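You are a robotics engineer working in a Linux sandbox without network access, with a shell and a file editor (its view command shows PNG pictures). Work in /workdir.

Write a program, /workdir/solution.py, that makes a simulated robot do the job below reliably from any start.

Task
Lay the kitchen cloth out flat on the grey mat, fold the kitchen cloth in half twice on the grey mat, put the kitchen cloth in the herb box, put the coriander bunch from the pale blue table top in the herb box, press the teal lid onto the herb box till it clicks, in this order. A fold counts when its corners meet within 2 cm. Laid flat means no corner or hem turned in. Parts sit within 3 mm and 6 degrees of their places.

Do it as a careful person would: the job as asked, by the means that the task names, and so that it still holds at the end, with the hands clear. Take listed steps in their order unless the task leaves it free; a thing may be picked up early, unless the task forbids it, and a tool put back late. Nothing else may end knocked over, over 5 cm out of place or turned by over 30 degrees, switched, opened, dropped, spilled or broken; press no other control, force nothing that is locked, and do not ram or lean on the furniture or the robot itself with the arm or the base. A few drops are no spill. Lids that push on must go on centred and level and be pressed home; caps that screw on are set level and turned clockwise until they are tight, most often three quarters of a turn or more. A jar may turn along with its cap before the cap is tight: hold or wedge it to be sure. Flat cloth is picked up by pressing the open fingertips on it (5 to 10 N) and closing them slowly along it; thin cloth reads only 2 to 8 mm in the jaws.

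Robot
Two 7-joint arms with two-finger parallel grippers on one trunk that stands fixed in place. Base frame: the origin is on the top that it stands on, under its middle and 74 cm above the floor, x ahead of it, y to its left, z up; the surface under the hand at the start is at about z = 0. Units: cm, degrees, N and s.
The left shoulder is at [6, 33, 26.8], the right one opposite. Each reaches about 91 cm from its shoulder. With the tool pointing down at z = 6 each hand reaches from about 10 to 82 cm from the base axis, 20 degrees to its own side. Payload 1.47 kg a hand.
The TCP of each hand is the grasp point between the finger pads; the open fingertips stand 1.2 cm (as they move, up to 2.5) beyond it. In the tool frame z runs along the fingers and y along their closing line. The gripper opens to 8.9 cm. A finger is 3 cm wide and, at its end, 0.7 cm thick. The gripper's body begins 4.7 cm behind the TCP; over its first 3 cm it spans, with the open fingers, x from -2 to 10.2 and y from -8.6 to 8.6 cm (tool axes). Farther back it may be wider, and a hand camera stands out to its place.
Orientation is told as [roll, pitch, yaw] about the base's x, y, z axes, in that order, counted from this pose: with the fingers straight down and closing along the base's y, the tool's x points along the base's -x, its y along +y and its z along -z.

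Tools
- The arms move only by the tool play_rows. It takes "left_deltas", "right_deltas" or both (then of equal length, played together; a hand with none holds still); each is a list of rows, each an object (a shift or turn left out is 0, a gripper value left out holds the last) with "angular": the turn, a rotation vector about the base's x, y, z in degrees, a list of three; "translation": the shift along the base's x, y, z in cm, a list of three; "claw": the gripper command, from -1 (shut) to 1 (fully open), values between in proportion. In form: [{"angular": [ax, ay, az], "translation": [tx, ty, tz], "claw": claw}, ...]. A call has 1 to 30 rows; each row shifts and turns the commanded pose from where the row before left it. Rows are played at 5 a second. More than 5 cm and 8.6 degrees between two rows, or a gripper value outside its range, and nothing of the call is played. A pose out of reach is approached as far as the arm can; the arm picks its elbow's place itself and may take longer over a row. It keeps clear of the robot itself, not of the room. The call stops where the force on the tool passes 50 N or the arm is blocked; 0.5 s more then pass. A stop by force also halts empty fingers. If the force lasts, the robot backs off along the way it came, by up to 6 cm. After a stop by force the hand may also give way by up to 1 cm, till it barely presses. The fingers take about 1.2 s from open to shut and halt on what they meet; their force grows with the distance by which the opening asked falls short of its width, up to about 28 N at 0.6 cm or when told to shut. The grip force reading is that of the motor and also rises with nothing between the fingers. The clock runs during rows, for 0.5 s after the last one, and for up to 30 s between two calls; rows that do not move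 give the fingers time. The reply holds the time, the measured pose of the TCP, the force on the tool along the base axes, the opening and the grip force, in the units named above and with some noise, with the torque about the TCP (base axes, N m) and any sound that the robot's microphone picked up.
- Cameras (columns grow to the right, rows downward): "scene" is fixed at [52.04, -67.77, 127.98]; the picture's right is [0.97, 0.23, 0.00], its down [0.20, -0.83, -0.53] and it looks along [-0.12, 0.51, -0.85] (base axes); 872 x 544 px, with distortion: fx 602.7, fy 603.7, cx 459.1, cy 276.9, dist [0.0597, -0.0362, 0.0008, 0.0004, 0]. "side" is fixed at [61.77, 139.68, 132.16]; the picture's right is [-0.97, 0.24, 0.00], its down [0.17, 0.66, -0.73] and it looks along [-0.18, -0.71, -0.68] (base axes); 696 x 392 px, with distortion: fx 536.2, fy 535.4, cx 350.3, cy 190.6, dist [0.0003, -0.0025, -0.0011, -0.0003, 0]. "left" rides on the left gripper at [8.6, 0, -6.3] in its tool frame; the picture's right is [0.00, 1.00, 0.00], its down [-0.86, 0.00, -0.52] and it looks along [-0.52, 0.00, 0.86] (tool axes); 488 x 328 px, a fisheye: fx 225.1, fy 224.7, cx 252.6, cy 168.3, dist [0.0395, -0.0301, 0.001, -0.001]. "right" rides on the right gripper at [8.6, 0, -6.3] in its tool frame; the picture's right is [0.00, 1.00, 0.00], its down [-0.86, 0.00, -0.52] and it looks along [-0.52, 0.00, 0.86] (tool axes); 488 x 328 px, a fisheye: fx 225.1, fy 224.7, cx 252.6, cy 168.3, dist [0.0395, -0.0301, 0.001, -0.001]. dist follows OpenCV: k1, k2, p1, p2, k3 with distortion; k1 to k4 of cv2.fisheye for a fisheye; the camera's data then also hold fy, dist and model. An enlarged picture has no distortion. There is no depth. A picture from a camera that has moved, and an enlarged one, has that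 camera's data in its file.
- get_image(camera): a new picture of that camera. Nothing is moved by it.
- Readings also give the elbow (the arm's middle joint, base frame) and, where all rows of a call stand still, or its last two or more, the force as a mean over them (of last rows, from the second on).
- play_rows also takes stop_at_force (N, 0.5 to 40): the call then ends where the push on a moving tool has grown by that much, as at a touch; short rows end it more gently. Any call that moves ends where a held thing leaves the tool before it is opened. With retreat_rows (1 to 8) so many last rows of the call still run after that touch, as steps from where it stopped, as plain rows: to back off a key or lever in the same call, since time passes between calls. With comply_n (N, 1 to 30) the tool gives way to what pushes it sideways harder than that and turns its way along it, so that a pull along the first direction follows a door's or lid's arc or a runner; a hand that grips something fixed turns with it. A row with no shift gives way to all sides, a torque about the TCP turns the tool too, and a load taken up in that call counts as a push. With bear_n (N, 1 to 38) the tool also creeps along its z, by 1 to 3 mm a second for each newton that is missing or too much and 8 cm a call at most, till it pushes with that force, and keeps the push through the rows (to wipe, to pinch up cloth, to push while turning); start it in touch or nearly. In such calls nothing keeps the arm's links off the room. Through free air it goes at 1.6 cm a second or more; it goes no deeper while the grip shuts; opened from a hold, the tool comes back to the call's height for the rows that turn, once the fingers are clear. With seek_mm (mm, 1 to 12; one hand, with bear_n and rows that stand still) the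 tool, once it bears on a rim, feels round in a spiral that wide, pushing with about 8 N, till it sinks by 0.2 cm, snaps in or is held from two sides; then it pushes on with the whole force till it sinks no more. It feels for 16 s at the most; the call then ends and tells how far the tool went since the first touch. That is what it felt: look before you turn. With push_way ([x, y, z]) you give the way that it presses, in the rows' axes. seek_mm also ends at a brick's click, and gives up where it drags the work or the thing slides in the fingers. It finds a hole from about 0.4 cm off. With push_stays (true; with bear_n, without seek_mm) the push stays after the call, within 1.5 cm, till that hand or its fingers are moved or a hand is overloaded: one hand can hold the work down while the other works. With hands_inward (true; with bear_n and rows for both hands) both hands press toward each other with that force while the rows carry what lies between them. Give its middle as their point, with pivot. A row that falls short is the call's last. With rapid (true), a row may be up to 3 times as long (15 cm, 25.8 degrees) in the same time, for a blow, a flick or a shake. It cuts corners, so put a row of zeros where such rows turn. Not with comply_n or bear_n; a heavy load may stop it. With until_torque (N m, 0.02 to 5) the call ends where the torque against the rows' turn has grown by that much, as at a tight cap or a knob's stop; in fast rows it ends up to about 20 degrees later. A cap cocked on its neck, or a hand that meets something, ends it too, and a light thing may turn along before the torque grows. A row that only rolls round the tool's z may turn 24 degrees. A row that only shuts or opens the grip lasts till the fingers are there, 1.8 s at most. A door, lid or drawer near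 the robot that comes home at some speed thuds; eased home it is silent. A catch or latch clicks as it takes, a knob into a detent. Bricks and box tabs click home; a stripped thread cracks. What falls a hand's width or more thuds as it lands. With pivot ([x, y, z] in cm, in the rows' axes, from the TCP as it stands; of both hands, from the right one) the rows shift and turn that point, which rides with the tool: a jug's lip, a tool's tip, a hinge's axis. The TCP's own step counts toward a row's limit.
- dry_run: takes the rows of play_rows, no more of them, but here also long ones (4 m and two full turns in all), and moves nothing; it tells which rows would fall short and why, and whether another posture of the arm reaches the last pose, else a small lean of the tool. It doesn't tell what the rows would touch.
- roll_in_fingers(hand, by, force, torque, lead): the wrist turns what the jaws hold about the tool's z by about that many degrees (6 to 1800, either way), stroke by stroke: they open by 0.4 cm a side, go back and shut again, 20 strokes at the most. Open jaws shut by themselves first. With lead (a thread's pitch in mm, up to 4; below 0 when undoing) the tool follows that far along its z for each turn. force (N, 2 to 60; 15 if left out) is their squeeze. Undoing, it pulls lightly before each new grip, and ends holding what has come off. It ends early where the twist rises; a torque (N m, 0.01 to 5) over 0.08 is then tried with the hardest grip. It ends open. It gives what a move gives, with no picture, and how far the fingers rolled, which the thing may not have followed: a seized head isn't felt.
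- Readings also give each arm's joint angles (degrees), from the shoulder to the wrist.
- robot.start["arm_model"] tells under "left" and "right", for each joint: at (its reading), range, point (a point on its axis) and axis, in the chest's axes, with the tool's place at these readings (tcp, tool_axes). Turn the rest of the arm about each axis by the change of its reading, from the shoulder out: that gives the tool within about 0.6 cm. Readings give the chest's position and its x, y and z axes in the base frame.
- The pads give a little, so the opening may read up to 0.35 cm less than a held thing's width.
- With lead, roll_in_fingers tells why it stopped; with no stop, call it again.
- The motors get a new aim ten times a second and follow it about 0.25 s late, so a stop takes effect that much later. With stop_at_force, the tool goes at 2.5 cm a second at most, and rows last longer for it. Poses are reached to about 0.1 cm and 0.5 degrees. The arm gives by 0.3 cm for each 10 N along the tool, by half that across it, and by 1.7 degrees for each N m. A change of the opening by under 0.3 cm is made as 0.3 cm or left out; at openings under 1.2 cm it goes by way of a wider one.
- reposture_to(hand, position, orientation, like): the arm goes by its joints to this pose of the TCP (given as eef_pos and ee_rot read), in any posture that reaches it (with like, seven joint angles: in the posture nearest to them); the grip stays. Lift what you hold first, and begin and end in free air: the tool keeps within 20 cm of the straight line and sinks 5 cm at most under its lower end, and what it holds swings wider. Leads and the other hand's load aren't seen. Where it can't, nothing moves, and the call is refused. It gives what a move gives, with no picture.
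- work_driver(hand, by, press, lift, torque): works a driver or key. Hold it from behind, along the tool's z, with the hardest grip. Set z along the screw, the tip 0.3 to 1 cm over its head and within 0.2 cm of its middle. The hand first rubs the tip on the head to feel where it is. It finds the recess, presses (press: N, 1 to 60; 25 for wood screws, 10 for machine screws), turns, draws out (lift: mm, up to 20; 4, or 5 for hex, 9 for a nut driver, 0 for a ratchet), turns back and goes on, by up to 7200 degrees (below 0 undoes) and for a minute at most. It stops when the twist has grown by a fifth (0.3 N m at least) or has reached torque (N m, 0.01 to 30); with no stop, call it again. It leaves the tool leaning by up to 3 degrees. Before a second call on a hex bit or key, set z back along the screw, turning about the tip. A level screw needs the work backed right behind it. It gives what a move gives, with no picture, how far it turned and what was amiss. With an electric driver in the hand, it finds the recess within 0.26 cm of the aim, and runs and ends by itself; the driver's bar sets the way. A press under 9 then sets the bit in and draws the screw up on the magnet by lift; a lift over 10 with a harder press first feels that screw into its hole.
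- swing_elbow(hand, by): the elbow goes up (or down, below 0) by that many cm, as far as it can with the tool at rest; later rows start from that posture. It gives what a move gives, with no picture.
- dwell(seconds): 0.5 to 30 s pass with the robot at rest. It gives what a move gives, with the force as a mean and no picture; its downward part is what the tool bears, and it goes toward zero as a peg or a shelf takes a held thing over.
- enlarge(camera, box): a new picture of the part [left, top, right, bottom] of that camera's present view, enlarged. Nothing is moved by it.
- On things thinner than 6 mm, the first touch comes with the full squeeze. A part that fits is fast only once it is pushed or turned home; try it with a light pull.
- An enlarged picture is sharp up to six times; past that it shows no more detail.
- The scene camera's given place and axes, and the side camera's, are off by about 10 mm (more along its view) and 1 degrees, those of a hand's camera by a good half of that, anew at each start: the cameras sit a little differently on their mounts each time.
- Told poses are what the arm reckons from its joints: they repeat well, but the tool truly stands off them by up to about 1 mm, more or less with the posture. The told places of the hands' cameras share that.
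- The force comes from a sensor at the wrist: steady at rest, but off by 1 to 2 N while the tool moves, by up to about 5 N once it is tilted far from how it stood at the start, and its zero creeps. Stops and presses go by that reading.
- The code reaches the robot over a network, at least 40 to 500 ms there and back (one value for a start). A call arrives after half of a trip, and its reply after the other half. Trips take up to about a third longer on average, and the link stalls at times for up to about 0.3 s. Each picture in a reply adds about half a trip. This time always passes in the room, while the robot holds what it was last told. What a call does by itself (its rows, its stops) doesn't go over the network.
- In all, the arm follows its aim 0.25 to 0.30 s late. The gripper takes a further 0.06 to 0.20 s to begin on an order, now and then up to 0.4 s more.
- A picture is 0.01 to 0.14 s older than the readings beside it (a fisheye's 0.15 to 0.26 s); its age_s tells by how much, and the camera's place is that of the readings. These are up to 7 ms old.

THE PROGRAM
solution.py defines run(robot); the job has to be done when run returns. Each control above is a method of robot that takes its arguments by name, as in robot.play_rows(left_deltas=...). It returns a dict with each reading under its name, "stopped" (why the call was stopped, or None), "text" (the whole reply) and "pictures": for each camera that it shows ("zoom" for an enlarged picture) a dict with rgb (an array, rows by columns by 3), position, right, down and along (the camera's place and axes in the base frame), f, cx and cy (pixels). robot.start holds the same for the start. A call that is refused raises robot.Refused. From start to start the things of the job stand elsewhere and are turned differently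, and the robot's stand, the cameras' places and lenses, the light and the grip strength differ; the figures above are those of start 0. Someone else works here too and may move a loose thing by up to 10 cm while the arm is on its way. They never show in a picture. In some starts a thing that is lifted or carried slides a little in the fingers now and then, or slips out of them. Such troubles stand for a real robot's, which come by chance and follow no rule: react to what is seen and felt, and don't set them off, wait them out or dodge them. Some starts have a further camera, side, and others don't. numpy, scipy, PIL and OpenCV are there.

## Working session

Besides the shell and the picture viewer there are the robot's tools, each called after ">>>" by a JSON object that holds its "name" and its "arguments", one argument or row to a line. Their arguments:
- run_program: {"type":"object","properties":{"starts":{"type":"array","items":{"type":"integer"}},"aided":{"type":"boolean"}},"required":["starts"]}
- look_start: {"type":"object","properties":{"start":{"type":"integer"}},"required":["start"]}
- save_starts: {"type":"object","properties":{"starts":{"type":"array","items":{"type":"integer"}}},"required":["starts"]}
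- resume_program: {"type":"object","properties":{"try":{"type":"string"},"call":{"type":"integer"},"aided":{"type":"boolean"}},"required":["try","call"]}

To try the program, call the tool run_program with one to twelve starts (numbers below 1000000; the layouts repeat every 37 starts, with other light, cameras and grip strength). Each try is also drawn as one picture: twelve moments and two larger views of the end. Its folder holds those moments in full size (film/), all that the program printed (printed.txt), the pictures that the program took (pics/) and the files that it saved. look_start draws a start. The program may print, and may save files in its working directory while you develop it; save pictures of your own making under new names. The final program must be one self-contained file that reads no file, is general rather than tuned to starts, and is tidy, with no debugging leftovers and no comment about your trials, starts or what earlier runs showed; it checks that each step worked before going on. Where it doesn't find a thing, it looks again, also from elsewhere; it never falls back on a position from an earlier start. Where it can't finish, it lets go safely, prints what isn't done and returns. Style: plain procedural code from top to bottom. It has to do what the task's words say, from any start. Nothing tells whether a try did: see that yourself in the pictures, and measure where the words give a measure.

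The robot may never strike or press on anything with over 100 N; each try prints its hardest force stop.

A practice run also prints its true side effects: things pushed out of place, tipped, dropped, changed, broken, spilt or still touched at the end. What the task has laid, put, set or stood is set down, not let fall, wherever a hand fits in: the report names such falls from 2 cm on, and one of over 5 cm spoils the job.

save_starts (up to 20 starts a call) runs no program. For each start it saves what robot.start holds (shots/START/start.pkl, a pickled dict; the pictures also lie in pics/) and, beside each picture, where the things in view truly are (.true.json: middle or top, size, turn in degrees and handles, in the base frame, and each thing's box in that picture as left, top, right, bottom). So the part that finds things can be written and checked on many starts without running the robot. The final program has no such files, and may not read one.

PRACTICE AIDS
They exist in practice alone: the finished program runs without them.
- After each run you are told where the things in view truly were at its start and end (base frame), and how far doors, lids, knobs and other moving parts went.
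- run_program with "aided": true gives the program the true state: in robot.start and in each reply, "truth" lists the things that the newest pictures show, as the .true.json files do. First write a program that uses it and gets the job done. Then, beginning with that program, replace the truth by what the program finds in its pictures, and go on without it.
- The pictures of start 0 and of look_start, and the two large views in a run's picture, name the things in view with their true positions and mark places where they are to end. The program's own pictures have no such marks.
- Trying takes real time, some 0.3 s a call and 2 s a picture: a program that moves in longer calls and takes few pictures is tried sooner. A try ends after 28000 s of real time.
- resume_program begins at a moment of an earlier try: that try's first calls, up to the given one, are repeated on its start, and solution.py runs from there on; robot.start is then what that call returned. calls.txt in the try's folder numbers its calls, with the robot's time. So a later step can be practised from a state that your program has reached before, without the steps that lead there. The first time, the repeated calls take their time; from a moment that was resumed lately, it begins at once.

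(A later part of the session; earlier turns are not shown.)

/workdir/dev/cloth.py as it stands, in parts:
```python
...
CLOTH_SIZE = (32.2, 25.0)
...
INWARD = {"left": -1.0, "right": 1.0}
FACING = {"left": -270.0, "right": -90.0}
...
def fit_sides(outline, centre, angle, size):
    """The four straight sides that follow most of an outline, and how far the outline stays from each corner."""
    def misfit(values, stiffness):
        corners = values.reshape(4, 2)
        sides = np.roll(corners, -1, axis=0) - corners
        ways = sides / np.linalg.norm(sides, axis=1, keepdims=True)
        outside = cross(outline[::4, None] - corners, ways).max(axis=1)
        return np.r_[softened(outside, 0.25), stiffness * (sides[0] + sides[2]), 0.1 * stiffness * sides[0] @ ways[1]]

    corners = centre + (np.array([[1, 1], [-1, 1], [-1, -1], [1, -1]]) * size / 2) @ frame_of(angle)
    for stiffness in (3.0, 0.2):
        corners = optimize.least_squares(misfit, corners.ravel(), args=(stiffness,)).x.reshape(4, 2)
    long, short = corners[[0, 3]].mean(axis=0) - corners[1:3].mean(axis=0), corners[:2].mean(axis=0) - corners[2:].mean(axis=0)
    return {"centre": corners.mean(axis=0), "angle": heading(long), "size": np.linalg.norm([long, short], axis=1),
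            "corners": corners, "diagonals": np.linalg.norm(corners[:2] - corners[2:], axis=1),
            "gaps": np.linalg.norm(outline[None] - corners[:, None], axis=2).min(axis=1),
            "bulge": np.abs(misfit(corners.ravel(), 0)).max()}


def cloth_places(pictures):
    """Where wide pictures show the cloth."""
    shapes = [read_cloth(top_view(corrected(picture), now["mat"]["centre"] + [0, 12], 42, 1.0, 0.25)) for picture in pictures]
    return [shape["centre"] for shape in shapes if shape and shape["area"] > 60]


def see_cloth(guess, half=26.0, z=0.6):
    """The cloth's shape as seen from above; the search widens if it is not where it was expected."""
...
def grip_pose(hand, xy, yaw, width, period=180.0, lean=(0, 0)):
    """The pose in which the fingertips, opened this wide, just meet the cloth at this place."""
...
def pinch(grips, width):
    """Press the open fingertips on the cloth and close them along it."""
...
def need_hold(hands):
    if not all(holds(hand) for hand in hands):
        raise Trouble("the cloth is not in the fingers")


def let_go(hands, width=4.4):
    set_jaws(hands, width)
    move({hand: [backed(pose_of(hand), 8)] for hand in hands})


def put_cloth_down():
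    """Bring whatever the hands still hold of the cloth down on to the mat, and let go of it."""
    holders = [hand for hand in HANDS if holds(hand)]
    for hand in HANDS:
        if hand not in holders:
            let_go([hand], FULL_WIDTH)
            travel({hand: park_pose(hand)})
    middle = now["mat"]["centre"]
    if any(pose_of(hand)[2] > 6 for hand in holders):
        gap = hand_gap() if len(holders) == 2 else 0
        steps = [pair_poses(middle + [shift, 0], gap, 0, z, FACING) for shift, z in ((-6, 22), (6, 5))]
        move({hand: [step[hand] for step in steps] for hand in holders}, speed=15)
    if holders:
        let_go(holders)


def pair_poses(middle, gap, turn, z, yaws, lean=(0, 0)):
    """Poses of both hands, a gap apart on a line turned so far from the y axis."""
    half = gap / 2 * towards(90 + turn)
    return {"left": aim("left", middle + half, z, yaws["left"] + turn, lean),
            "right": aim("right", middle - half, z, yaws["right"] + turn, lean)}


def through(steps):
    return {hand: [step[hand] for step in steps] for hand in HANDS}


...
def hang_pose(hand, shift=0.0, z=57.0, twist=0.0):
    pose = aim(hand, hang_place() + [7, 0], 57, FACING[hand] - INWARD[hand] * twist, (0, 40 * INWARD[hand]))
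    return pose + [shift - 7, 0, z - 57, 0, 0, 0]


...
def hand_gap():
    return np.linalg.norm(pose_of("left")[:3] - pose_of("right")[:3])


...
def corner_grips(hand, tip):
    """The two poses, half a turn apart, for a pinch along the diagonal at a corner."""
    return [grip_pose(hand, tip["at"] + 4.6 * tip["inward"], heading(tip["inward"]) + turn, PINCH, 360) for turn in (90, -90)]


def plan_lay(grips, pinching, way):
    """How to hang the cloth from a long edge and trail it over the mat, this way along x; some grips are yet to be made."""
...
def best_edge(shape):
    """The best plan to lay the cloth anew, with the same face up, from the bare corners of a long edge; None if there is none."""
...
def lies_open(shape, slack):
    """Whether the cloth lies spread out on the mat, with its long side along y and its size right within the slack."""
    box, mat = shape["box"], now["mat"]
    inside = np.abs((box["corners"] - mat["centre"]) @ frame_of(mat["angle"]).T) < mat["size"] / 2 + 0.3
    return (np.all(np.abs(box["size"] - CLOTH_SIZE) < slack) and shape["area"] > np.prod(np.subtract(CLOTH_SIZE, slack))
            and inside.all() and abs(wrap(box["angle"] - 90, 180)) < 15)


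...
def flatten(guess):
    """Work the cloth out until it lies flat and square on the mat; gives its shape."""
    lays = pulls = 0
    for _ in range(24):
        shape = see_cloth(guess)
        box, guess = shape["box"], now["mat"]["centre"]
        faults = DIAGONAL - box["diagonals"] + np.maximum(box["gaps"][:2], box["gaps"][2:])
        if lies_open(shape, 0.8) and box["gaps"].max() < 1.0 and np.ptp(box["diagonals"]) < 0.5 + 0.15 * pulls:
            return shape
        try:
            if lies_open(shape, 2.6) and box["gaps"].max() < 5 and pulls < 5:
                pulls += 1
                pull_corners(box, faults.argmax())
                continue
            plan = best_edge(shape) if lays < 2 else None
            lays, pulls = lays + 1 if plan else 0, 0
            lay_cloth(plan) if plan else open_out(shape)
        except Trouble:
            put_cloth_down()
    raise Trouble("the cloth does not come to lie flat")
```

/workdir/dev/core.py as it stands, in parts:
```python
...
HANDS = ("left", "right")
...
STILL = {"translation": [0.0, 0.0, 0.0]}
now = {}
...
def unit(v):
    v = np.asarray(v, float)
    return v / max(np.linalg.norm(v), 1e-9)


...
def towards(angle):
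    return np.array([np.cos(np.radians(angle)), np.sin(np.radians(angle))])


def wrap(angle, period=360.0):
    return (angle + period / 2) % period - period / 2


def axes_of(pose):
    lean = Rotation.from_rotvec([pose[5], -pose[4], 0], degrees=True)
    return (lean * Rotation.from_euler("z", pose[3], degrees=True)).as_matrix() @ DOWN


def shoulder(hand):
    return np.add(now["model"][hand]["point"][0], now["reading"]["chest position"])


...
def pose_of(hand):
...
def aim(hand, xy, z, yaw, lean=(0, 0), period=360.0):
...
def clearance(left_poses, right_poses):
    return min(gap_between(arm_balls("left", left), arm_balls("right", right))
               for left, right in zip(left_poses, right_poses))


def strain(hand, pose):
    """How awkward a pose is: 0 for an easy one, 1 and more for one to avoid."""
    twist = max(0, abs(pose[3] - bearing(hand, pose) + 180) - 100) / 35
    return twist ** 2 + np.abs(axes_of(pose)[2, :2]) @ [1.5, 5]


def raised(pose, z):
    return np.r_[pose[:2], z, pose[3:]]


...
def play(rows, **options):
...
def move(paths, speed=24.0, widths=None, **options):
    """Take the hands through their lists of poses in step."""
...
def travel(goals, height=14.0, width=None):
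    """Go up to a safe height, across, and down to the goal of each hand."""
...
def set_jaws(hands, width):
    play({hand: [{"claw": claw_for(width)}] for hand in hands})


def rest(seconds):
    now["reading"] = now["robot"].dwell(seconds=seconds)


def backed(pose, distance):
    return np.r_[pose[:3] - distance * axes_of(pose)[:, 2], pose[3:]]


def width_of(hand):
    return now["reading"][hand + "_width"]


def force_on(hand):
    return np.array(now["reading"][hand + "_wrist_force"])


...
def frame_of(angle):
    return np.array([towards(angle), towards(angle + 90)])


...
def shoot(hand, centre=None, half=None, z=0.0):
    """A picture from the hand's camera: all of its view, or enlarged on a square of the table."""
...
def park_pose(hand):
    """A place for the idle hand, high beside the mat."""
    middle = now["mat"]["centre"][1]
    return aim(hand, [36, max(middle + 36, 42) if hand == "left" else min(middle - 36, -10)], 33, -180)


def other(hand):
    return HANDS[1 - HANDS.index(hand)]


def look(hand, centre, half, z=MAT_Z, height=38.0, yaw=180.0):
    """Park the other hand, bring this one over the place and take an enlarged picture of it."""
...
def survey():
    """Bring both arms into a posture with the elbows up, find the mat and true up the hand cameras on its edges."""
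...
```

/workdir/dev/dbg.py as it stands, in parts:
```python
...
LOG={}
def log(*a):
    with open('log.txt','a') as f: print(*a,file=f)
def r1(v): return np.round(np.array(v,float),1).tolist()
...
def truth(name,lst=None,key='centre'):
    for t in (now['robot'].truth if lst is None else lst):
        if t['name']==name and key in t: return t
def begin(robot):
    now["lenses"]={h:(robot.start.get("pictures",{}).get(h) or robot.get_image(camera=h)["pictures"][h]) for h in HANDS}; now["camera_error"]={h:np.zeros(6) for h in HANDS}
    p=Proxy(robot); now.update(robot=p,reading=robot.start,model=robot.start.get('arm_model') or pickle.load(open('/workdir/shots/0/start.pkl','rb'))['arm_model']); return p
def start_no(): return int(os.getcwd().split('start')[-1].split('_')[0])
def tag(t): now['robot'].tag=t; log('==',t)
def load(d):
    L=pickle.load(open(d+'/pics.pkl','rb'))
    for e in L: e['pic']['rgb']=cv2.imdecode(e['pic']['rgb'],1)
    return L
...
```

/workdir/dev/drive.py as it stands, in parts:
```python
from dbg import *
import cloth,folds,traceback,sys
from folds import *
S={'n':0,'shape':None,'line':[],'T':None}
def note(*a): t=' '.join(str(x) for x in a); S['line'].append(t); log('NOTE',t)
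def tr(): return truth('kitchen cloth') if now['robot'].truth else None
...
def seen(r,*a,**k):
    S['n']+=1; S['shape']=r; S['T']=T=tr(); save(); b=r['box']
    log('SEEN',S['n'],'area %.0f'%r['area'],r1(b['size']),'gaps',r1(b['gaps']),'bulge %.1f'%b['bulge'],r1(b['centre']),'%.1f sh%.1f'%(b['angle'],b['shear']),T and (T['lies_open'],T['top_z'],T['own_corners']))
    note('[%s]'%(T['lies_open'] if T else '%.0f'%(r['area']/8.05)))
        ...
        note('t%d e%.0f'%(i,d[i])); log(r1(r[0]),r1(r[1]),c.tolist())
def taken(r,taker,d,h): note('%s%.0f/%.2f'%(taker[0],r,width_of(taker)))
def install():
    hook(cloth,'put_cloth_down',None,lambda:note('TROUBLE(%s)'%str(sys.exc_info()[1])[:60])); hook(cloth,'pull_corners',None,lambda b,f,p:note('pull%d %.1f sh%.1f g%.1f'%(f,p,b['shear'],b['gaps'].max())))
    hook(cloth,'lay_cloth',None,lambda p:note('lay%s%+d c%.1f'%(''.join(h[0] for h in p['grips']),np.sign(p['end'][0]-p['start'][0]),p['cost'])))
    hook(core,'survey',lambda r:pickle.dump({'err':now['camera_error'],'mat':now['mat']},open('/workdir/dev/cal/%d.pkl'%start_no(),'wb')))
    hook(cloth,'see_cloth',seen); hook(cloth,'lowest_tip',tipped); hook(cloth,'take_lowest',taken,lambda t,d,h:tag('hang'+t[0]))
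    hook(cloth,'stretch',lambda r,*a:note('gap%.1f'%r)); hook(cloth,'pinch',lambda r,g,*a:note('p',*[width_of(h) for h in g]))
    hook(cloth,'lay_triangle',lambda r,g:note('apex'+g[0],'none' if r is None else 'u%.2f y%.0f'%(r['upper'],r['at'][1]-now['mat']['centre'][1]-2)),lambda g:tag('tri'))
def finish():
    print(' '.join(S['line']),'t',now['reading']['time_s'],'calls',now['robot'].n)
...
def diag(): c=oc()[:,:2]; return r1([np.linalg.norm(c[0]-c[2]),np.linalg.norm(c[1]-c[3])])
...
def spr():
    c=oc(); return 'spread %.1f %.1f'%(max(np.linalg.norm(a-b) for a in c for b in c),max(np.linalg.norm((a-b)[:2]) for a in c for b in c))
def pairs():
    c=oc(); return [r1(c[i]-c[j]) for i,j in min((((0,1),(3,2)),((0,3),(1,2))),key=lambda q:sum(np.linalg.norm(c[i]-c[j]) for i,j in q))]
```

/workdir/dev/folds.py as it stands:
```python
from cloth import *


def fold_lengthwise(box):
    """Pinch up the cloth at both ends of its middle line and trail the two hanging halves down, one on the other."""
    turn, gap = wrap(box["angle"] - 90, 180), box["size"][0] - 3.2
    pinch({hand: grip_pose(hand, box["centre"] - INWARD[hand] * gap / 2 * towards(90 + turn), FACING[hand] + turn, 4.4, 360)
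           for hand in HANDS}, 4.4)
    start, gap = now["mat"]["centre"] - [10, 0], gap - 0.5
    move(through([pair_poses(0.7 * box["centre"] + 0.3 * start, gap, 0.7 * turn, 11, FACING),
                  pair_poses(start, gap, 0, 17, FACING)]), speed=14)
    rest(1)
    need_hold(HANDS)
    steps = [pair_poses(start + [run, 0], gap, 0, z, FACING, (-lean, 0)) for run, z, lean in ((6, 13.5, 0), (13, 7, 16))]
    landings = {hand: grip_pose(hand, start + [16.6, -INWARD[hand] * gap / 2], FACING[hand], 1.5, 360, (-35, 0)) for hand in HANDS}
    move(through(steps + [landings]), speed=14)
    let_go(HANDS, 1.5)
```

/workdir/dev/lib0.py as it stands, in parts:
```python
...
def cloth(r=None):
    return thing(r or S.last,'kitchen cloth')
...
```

```bash
cd /workdir; python - <<'E'
import sys,json,glob; sys.path.insert(0,'dev')
from drive import *
st=pickle.load(open('shots/0/start.pkl','rb')); now.update(model=st['arm_model'],reading=st)
M=pickle.load(open('dev/mats.pkl','rb'))
for s in range(37):
    T=[]
    for f in glob.glob(f'shots/{s}/**/*.true.json',recursive=True):
        j=json.load(open(f)); T+=j if isinstance(j,list) else j.get('things',j.get('truth',[]))
    def g(n): return next((t for t in T if t['name']==n and ('centre' in t or 'middle' in t)),None)
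    c,b,l=g('coriander bunch'),g('herb box'),g('herb box lid')
    out=[s,M[s][1]]
    if c:
        p=np.array(c['centre'][:2]); out+=['cor',r1(p),c['yaw']]
        for h in HANDS:
            q=aim(h,p,2.7,c['yaw'],period=180); out+=[h[0],'r%.0f'%np.linalg.norm(p-shoulder(h)[:2]),'lean%.0f'%np.linalg.norm(q[4:]),'side%.0f'%np.degrees(np.arcsin(abs(axes_of(q)[2,1])))]
    if b: out+=['box',b['centre'][:2],'r%.0f'%np.linalg.norm(b['centre'][:2]-shoulder('right')[:2]),'l%.0f'%np.linalg.norm(b['centre'][:2]-shoulder('left')[:2])]
    if l: out+=['lid',l['centre'][:2],'l%.0f'%np.linalg.norm(l['centre'][:2]-shoulder('left')[:2])]
    print(*out)
E
```

```text
0 8.0 cor [10.9, -16.0] -116.0 l r49 lean0 side0 r r18 lean15 side3 box [46.2, -27.1] r41 l72 lid [55.4, 43.7] l51
1 8.0 cor [26.7, -31.9] 135.0 l r68 lean0 side0 r r21 lean8 side6 box [51.4, -23.4] r46 l72 lid [54.1, 41.0] l49
2 18.0 cor [16.9, -13.6] 44.0 l r48 lean0 side0 r r22 lean5 side1 box [40.3, -17.1] r38 l61 lid [54.2, 47.3] l50
3 8.0 cor [18.8, -23.2] 83.0 l r58 lean0 side0 r r16 lean18 side13 box [46.5, -26.5] r41 l72 lid [56.0, 41.4] l51
4 8.0 cor [10.6, -13.5] -72.0 l r47 lean0 side0 r r20 lean10 side5 box [47.1, -27.7] r41 l73 lid [54.4, 41.9] l49
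5 8.0 cor [24.8, -31.5] -65.0 l r67 lean0 side0 r r19 lean12 side11 box [50.5, -28.6] r45 l76 lid [60.4, 42.6] l55
6 18.0 cor [16.1, -19.7] 36.0 l r54 lean0 side0 r r17 lean17 side5 box [50.8, -15.8] r48 l66 lid [52.7, 57.0] l53
7 18.0 cor [11.2, -21.9] -9.0 l r55 lean0 side0 r r12 lean27 side26 box [50.6, -16.9] r47 l67 lid [52.7, 49.7] l50
8 8.0 cor [25.1, -22.7] -147.0 l r59 lean0 side0 r r22 lean6 side0 box [50.4, -26.4] r45 l74 lid [53.6, 39.4] l48
9 18.0 cor [25.2, -6.4] 72.0 l r44 lean0 side0 r r33 lean0 side0 box [46.3, -16.2] r44 l64 lid [58.2, 55.1] l57
10 8.0 cor [10.7, -10.0] -85.0 l r43 lean0 side0 r r23 lean2 side1 box [40.7, -25.7] r35 l68 lid [51.4, 44.2] l47
11 18.0 cor [15.3, -14.8] -79.0 l r49 lean0 side0 r r20 lean9 side6 box [49.3, -16.9] r46 l66 lid [53.3, 62.6] l56
12 8.0 cor [14.6, -21.3] -169.0 l r55 lean0 side0 r r15 lean22 side15 box [42.0, -26.1] r37 l69 lid [52.3, 49.7] l49
13 18.0 cor [18.9, -8.6] 66.0 l r44 lean0 side0 r r28 lean0 side0 box [38.7, -15.5] r37 l59 lid [53.5, 58.6] l54
14 8.0 cor [17.4, -15.7] 107.0 l r50 lean0 side0 r r21 lean8 side6 box [54.4, -28.3] r49 l78 lid [53.5, 43.6] l49
15 38.0 cor [18.7, 14.0] 65.0 l r23 lean3 side3 r r49 lean0 side0 box [47.8, 2.5] r55 l52 lid [56.7, 67.4] l61
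16 13.0 cor [13.1, -15.1] 88.0 l r49 lean0 side0 r r19 lean11 side4 box [39.2, -21.9] r35 l64 lid [53.2, 44.6] l49
17 8.0 cor [17.0, -20.3] 95.0 l r54 lean0 side0 r r17 lean17 side12 box [40.5, -26.0] r35 l68 lid [51.6, 39.6] l46
18 18.0 cor [19.5, -20.2] -180.0 l r55 lean0 side0 r r19 lean13 side9 box [49.3, -16.0] r47 l65 lid [51.3, 65.3] l56
19 -2.0 cor [16.4, -20.6] 89.0 l r55 lean0 side0 r r16 lean18 side11 box [43.3, -36.5] r37 l79 lid [54.3, 32.2] l48
20 18.0 cor [10.5, -11.3] -22.0 l r45 lean0 side0 r r22 lean5 side5 box [41.8, -17.7] r39 l62 lid [51.8, 54.3] l51
21 18.0 cor [13.8, -14.0] -137.0 l r48 lean0 side0 r r21 lean8 side3 box [44.7, -16.8] r42 l63 lid [54.7, 61.8] l57
22 38.0 cor [14.3, 5.6] -146.0 l r29 lean0 side0 r r39 lean0 side0 box [43.3, 5.2] r53 l47 lid [58.8, 69.9] l64
23 18.0 cor [12.3, -20.4] 3.0 l r54 lean0 side0 r r14 lean23 side20 box [37.6, -17.7] r35 l60 lid [57.1, 51.3] l54
24 8.0 cor [29.2, -25.4] -79.0 l r63 lean0 side0 r r24 lean0 side0 box [54.4, -24.9] r49 l75 lid [56.9, 40.5] l51
25 18.0 cor [13.2, -15.0] -109.0 l r49 lean0 side0 r r19 lean11 side1 box [45.4, -18.3] r42 l65 lid [57.5, 51.4] l55
26 18.0 cor [16.3, -19.5] 106.0 l r53 lean0 side0 r r17 lean16 side13 box [43.5, -15.6] r41 l61 lid [55.9, 51.8] l53
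27 18.0 cor [11.4, -4.9] 66.0 l r38 lean0 side0 r r29 lean0 side0 box [40.6, -15.9] r39 l60 lid [54.9, 50.7] l52
28 28.0 cor [25.7, -8.5] 117.0 l r46 lean0 side0 r r31 lean0 side0 box [46.8, -7.1] r48 l57 lid [56.0, 64.6] l59
29 -2.0 cor [20.9, -31.5] 118.0 l r66 lean0 side0 r r15 lean21 side19 box [43.3, -35.8] r37 l78 lid [57.2, 28.5] l51
30 18.0 cor [17.5, -19.2] 82.0 l r53 lean0 side0 r r18 lean14 side7 box [46.5, -16.9] r44 l64 lid [58.1, 45.5] l54
31 8.0 cor [4.8, -18.7] 43.0 l r52 lean0 side0 r r14 lean22 side17 box [45.5, -27.2] r40 l72 lid [59.9, 39.3] l54
32 8.0 cor [5.9, -18.2] 178.0 l r51 lean0 side0 r r15 lean21 side21 box [48.3, -26.0] r43 l73 lid [54.0, 39.6] l48
33 8.0 cor [13.4, -22.8] 173.0 l r56 lean0 side0 r r13 lean26 side23 box [41.0, -27.8] r35 l70 lid [54.7, 45.2] l50
34 8.0 cor [19.2, -28.7] -45.0 l r63 lean0 side0 r r14 lean23 side20 box [43.9, -22.8] r39 l67 lid [55.7, 41.3] l50
35 18.0 cor [19.7, -19.5] -130.0 l r54 lean0 side0 r r19 lean11 side1 box [42.1, -14.0] r41 l59 lid [56.7, 58.8] l57
36 8.0 cor [16.4, -11.3] 61.0 l r46 lean0 side0 r r24 lean1 side0 box [40.9, -26.3] r36 l69 lid [57.2, 40.6] l52
```

```bash
cd /workdir; sed -i 's/^CLOTH_SIZE = .*/CLOTH_SIZE = (32.5, 25.5)/; s/^DIAGONAL = .*/DIAGONAL = 41.4/' dev/cloth.py
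python - <<'E'
s=open('dev/cloth.py').read()
s=s.replace(''',
            "bulge": np.abs(misfit(corners.ravel(), 0)).max()}''','}')
s=s.replace('if lies_open(shape, 0.8) and','if lies_open(shape, 0.5) and').replace('if lies_open(shape, 2.6) and','if lies_open(shape, 3.0) and')
s=s.replace('np.all(np.abs(box["size"] - CLOTH_SIZE) < slack) and','np.all(np.abs(box["size"] - CLOTH_SIZE) < slack + 0.2) and')
s=s.replace('''        steps = [pair_poses(middle + [shift, 0], gap, 0, z, FACING) for shift, z in ((-6, 22), (6, 5))]
''','''        yaws = {hand: pose_of(hand)[3] for hand in HANDS}
        steps = [pair_poses(middle + [shift, 0], gap, 0, z, yaws) for shift, z in ((-6, 24), (6, 5))]
''').replace('gap = hand_gap() if len(holders) == 2 else 0','gap = max(hand_gap(), 26) if len(holders) == 2 else 0')
open('dev/cloth.py','w').write(s)
s=open('dev/drive.py').read()
s=s.replace("""'bulge %.1f'%b['bulge'],r1(b['centre']),'%.1f sh%.1f'%(b['angle'],b['shear'])""","""'diag',r1(b['diagonals']),r1(b['centre']),'%.1f'%b['angle']""")
s=s.replace("""lambda b,f,p:note('pull%d %.1f sh%.1f g%.1f'%(f,p,b['shear'],b['gaps'].max()))""","""lambda b,f:note('pull%d %.1f/%.1f g%.1f'%(f,*b['diagonals'],b['gaps'].max()))""")
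s=s.replace("def taken(r,taker,d,h):","def taken(r,taker,*a):").replace("lambda t,d,h:tag('hang'+t[0])","lambda t,*a:tag('hang'+t[0])")
s=s.replace("import cloth,folds,traceback,sys\nfrom folds import *","import cloth,folds,things,traceback,sys\nfrom things import *")
open('dev/drive.py','w').write(s)
E
cat > dev/folds.py <<'E'
from cloth import *


def fold_lengthwise(box):
    """Pinch up the cloth at both ends of its middle line and trail the two hanging halves down, one on the other."""
    turn, gap = wrap(box["angle"] - 90, 180), box["size"][0] - 3.2
    pinch({hand: grip_pose(hand, box["centre"] - INWARD[hand] * gap / 2 * towards(90 + turn), FACING[hand] + turn, 4.4, 360)
           for hand in HANDS}, 4.4)
    start, gap = now["mat"]["centre"] - [14, 0], gap - 0.5
    move(through([pair_poses(0.7 * box["centre"] + 0.3 * start, gap, 0.7 * turn, 12, FACING),
                  pair_poses(start, gap, 0, 17, FACING)]), speed=14)
    rest(1)
    need_hold(HANDS)
    slope = ((1, 15.3, 0), (11, 13.3, 0), (19, 7, 16))
    steps = [pair_poses(start + [run, 0], gap, 0, z, FACING, (-lean, 0)) for run, z, lean in slope]
    landings = {hand: grip_pose(hand, start + [23, -INWARD[hand] * gap / 2], FACING[hand], 1.5, 360, (-35, 0)) for hand in HANDS}
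    move(through(steps + [landings]), speed=14)
    let_go(HANDS, 1.5)


def fold_across(box):
    """Pinch up the middle of the strip at its closed edge and trail the two hanging halves down along a gentle slope."""
    turn = wrap(box["angle"] - 90, 180)
    place = box["centre"] + (box["size"][1] / 2 - 2.2) * towards(turn)
    pinch({"left": grip_pose("left", place, turn - 180, 4.4, 360)}, 4.4)
    end = now["mat"]["centre"] + [2, -10]
    move({"left": [aim("left", place, 16, turn - 180), aim("left", (place + end + [0, 38]) / 2, 25, -180),
                   aim("left", end + [-2, 38], 23, -180)]}, speed=16)
    rest(1)
    need_hold(["left"])
    slope = ((36, 21, 0), (18, 17.5, 0), (5, 8, 16))
    steps = [aim("left", end + [0, run], z, -180, (0, lean)) for run, z, lean in slope]
    move({"left": steps + [grip_pose("left", end, -180, 1.5, 360, (0, 35)) + [0, 0, 0.3, 0, 0, 0]]}, speed=12)
    let_go(["left"], 2.0)
E
cat > dev/things.py <<'E'
from folds import *

BOX_SIZE = (22.6, 17.6)
BOX_Z = 7.0
LID_SIZE = (23.0, 18.0)


def stow_cloth(piece, box):
    """Pinch the folded cloth at its fold and draw it in over the rim of the box, which keeps its corners trailing."""
    turn = wrap(piece["angle"] - 90, 180)
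    place = piece["centre"] - (piece["size"][0] / 2 - 3.1) * towards(90 + turn)
    grip = grip_pose("right", place, turn - 180, 4.4, 360)
    travel({"left": park_pose("left")})
    pinch({"right": grip}, 4.4)

    def poses_for(way):
        slope = ((-13.5, 22), (-13.5, 18), (-6, 12), (-2, 7), (3.5, 4.6))
        return [aim("right", box["centre"] + run * towards(way), z, way - 90) for run, z in slope]

    path = min((poses_for(box["angle"] + turn) for turn in (0, 180)),
               key=lambda path: strain("right", path[0]) + strain("right", path[-1]) + max(0, path[0][0] - 58) / 4)
    move({"right": [raised(grip, 20), raised(grip, 26), raised(path[0], 26), path[0]]}, speed=16)
    rest(1)
    need_hold(["right"])
    move({"right": path[1:]}, speed=8)
    let_go(["right"], 3.0)
E
cat > solution.py <<'E'
import sys; sys.path.insert(0,'/workdir/dev')
from drive import *
def T(name):
    t=truth(name); return t and {'centre':np.array(t['centre'][:2]),'angle':t['yaw'],'z':t['centre'][2],'tilt':t.get('tilt')}
def seek(name,hand,guess,half,z):
    tag(name.split()[-1]); look(hand,guess,half,z); t=T(name); return t
def said(): return ' | '.join(l for l in now['reading']['text'].split('\n') if not l.startswith(('time_s','left_','right_','chest')))[:260]
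def cloth_run():
    P=core.survey(); m=now['mat']['centre']; g=(cloth_places(P) or [m+[-8,32]])[0]
    sh=cloth.flatten(g); note('FLAT@%d'%now['robot'].n,r1(sh['box']['diagonals']),diag()); LOG['cap']+=50
    folds.fold_lengthwise(sh['box']); tag('strip'); sh=cloth.see_cloth(m); note('STRIP@%d'%now['robot'].n,pairs(),r1(sh['box']['size']))
    folds.fold_across(sh['box']); tag('quarter'); sh=cloth.see_cloth(m); note('Q@%d'%now['robot'].n,spr(),r1(sh['box']['size']),tr()['top_z'])
    b=seek('herb box','right',m+[10,-34],24,5)
    things.stow_cloth(sh['box'],b); b2=seek('herb box','right',b['centre'],17,5); note('BOX',spr(),tr()['top_z'],r1(b2['centre']-b['centre']))
def things_run():
    allt=list(now['robot'].truth); core.survey(); m=now['mat']['centre']
    k=seek('coriander bunch','right',m+[-19,-32],22,2)
    if k is None: k=seek('coriander bunch','left',m+[-19,-32],22,2)
    shoot('right')
    b=seek('herb box','right',m+[10,-34],24,5); b=seek('herb box','right',b['centre'],17,7)
    g=grip_pose('right',k['centre'],k['angle'],7.5); note('lean',r1(g[4:]))
    travel({'right':backed(g,9)},width=7.5); tag('near'); shoot('right'); move({'right':[g]},speed=10); note('off',r1(pose_of('right')-g),r1(force_on('right')))
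    set_jaws(['right'],0); note('w',width_of('right')); move({'right':[backed(g,8)]},speed=10)
    p=aim('right',b['centre'],12,b['angle'],period=180); travel({'right':p},height=16); tag('held'); shoot('right'); t=T('coriander bunch'); note('w',width_of('right'),t and (r1(t['centre']-p[:2]),t['z'],t['tilt']))
    move({'right':[raised(p,6)]},speed=10); move({'right':[raised(p,2.6)]},stop_at_force=3); note('z',pose_of('right')[2]); let_go(['right'],width_of('right')+2.5)
    l=seek('herb box lid','left',m+[18,36],24,2); l=seek('herb box lid','left',l['centre'],17,2)
    g=aim('left',l['centre'],7,l['angle'],period=180); travel({'left':g},width=5); tag('near'); shoot('left'); move({'left':[raised(g,2)]},stop_at_force=3); z=pose_of('left')[2]; note('plate',z)
    move({'left':[raised(g,z+1.0)]}); set_jaws(['left'],0); note('w',width_of('left'))
    p=min((aim('left',m+[0,-3],z+1.7,y) for y in range(-330,-60,15)),key=lambda p:abs(p[3]-g[3])/200+strain('left',p)+abs(wrap(p[3]-b['angle'],180))/300)
    travel({'left':p},height=9); move({'left':[raised(p,z)]},stop_at_force=3); let_go(['left'],5)
    l=seek('herb box lid','right',m+[0,-3],17,2); b=seek('herb box','right',b['centre'],17,7)
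    g=min((aim('right',l['centre'],z+1.3,l['angle']+f) for f in(0,180)),key=lambda p:strain('right',p)); travel({'right':g},width=5); set_jaws(['right'],0); note('w',width_of('right'))
    p=min((aim('right',b['centre'],z+9.5,b['angle']+f) for f in(0,180)),key=lambda p:strain('right',p)+abs(p[3]-g[3])/400)
    travel({'right':p},height=z+11); tag('held'); shoot('right'); t=T('herb box lid'); note('lid',t and (r1(t['centre']-b['centre']),wrap(t['angle']-b['angle'],180),t['z'],t['tilt']),r1(pose_of('right')[:3]-p[:3]))
    move({'right':[raised(p,z+5)]},stop_at_force=3); note('touch',pose_of('right')[2],said())
    for n in (12,24,36):
        play({'right':[STILL]*8},bear_n=n); note(n,pose_of('right')[2],said())
        if 'click' in now['reading']['text']: break
    let_go(['right'],5); t=seek('herb box lid','right',b['centre'],17,7); b=T('herb box'); note('end',r1(t['centre']-b['centre']),t['z'],t['tilt'])
def run(robot):
    robot=begin(robot); install(); LOG['cap']=175
    try: things_run() if start_no()>=37 else cloth_run()
    except Cap: note('CAP')
    except Exception as e: note('EXC',repr(e)[:90]); log(traceback.format_exc())
    finish()
E
python - <<'E'
import sys; sys.path.insert(0,'/workdir/dev')
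from drive import *
st=pickle.load(open('/workdir/shots/0/start.pkl','rb')); now.update(model=st['arm_model'],reading=st)
for my in(-2,8,18,28,38):
    m=np.array([36.4,my]); now['mat']={'centre':m,'angle':90,'size':np.array([39,35.])}
    out=[]
    for ang in (90,0):
        F=frame_of(ang); tips=[dict(at=m+np.array([a*16.1,b*12.5])@F,inward=unit(-np.array([a,b])@F),clean=.4) for a,b in((1,1),(-1,1),(1,-1),(-1,-1))]
        for pr in(tips[:2],tips[2:]):
            p=best_edge({'tips':pr}); out.append(p and ('%.1f'%p['cost'],int(np.sign(p['end'][0]-p['start'][0]))))
    for free in HANDS:
        k=other(free); held=pair_poses(m+[13,2],38.5,0,5,FACING)[k]; tip=dict(at=m+[-6,2-5*INWARD[free]],inward=towards(7*INWARD[free]))
        out.append((free,[('%.1f'%p['cost'],r1(list(p['yaws'].values())),r1(p['gap'])) for p in (plan_lay({k:held,free:g},[free],-1) for g in corner_grips(free,tip))]))
    hp=[]
    for taker in HANDS:
        holder=other(taker); gap=21; top=hang_pose(taker,-3,56); b=aim(holder, top[:2] - [0, INWARD[holder] * 0.9 * gap], 56 - 0.43 * gap, FACING[holder], (0, 35 * INWARD[holder])); d={taker:top,holder:b}
        hp.append(round(clearance([d['left']],[d['right']]),1))
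    print(my,out,hp)
E
```

```text
-2 [('0.0', -1), ('0.0', 1), ('0.6', -1), ('0.6', 1), ('left', [('0.2', [-308.4, -90.0], 25.5), ('0.8', [-128.4, -90.0], 25.5)]), ('right', [('0.8', [-270.0, -231.6], 25.5), ('0.2', [-270.0, -51.6], 25.5)])] [np.float64(9.6), np.float64(9.6)]
8 [('0.0', -1), ('0.0', 1), ('0.8', 1), ('0.6', -1), ('left', [('0.2', [-308.4, -90.0], 25.5), ('0.4', [-128.4, -90.0], 25.5)]), ('right', [('1.3', [-270.0, -231.6], 25.5), ('0.2', [-270.0, -51.6], 25.5)])] [np.float64(9.6), np.float64(9.6)]
18 [('0.8', -1), ('0.0', 1), ('3.0', 1), ('0.7', 1), ('left', [('0.6', [-308.4, -90.0], 25.5), ('0.4', [-128.4, -90.0], 25.5)]), ('right', [('1.9', [-270.0, -231.6], 25.5), ('0.4', [-270.0, -51.6], 25.5)])] [np.float64(9.6), np.float64(9.6)]
28 [('0.3', -1), ('0.0', 1), ('5.1', 1), ('2.0', -1), ('left', [('1.1', [-308.4, -90.0], 25.5), ('0.3', [-128.4, -90.0], 25.5)]), ('right', [('2.3', [-270.0, -231.6], 25.5), ('0.4', [-270.0, -51.6], 25.5)])] [np.float64(9.6), np.float64(9.5)]
38 [('0.0', -1), ('0.4', 1), ('3.2', -1), ('4.2', -1), ('left', [('2.4', [-308.4, -90.0], 25.5), ('0.4', [-128.4, -90.0], 25.5)]), ('right', [('4.2', [-270.0, -231.8], 25.5), ('2.0', [-270.0, -51.8], 25.5)])] [np.float64(9.6), np.float64(9.5)]
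```

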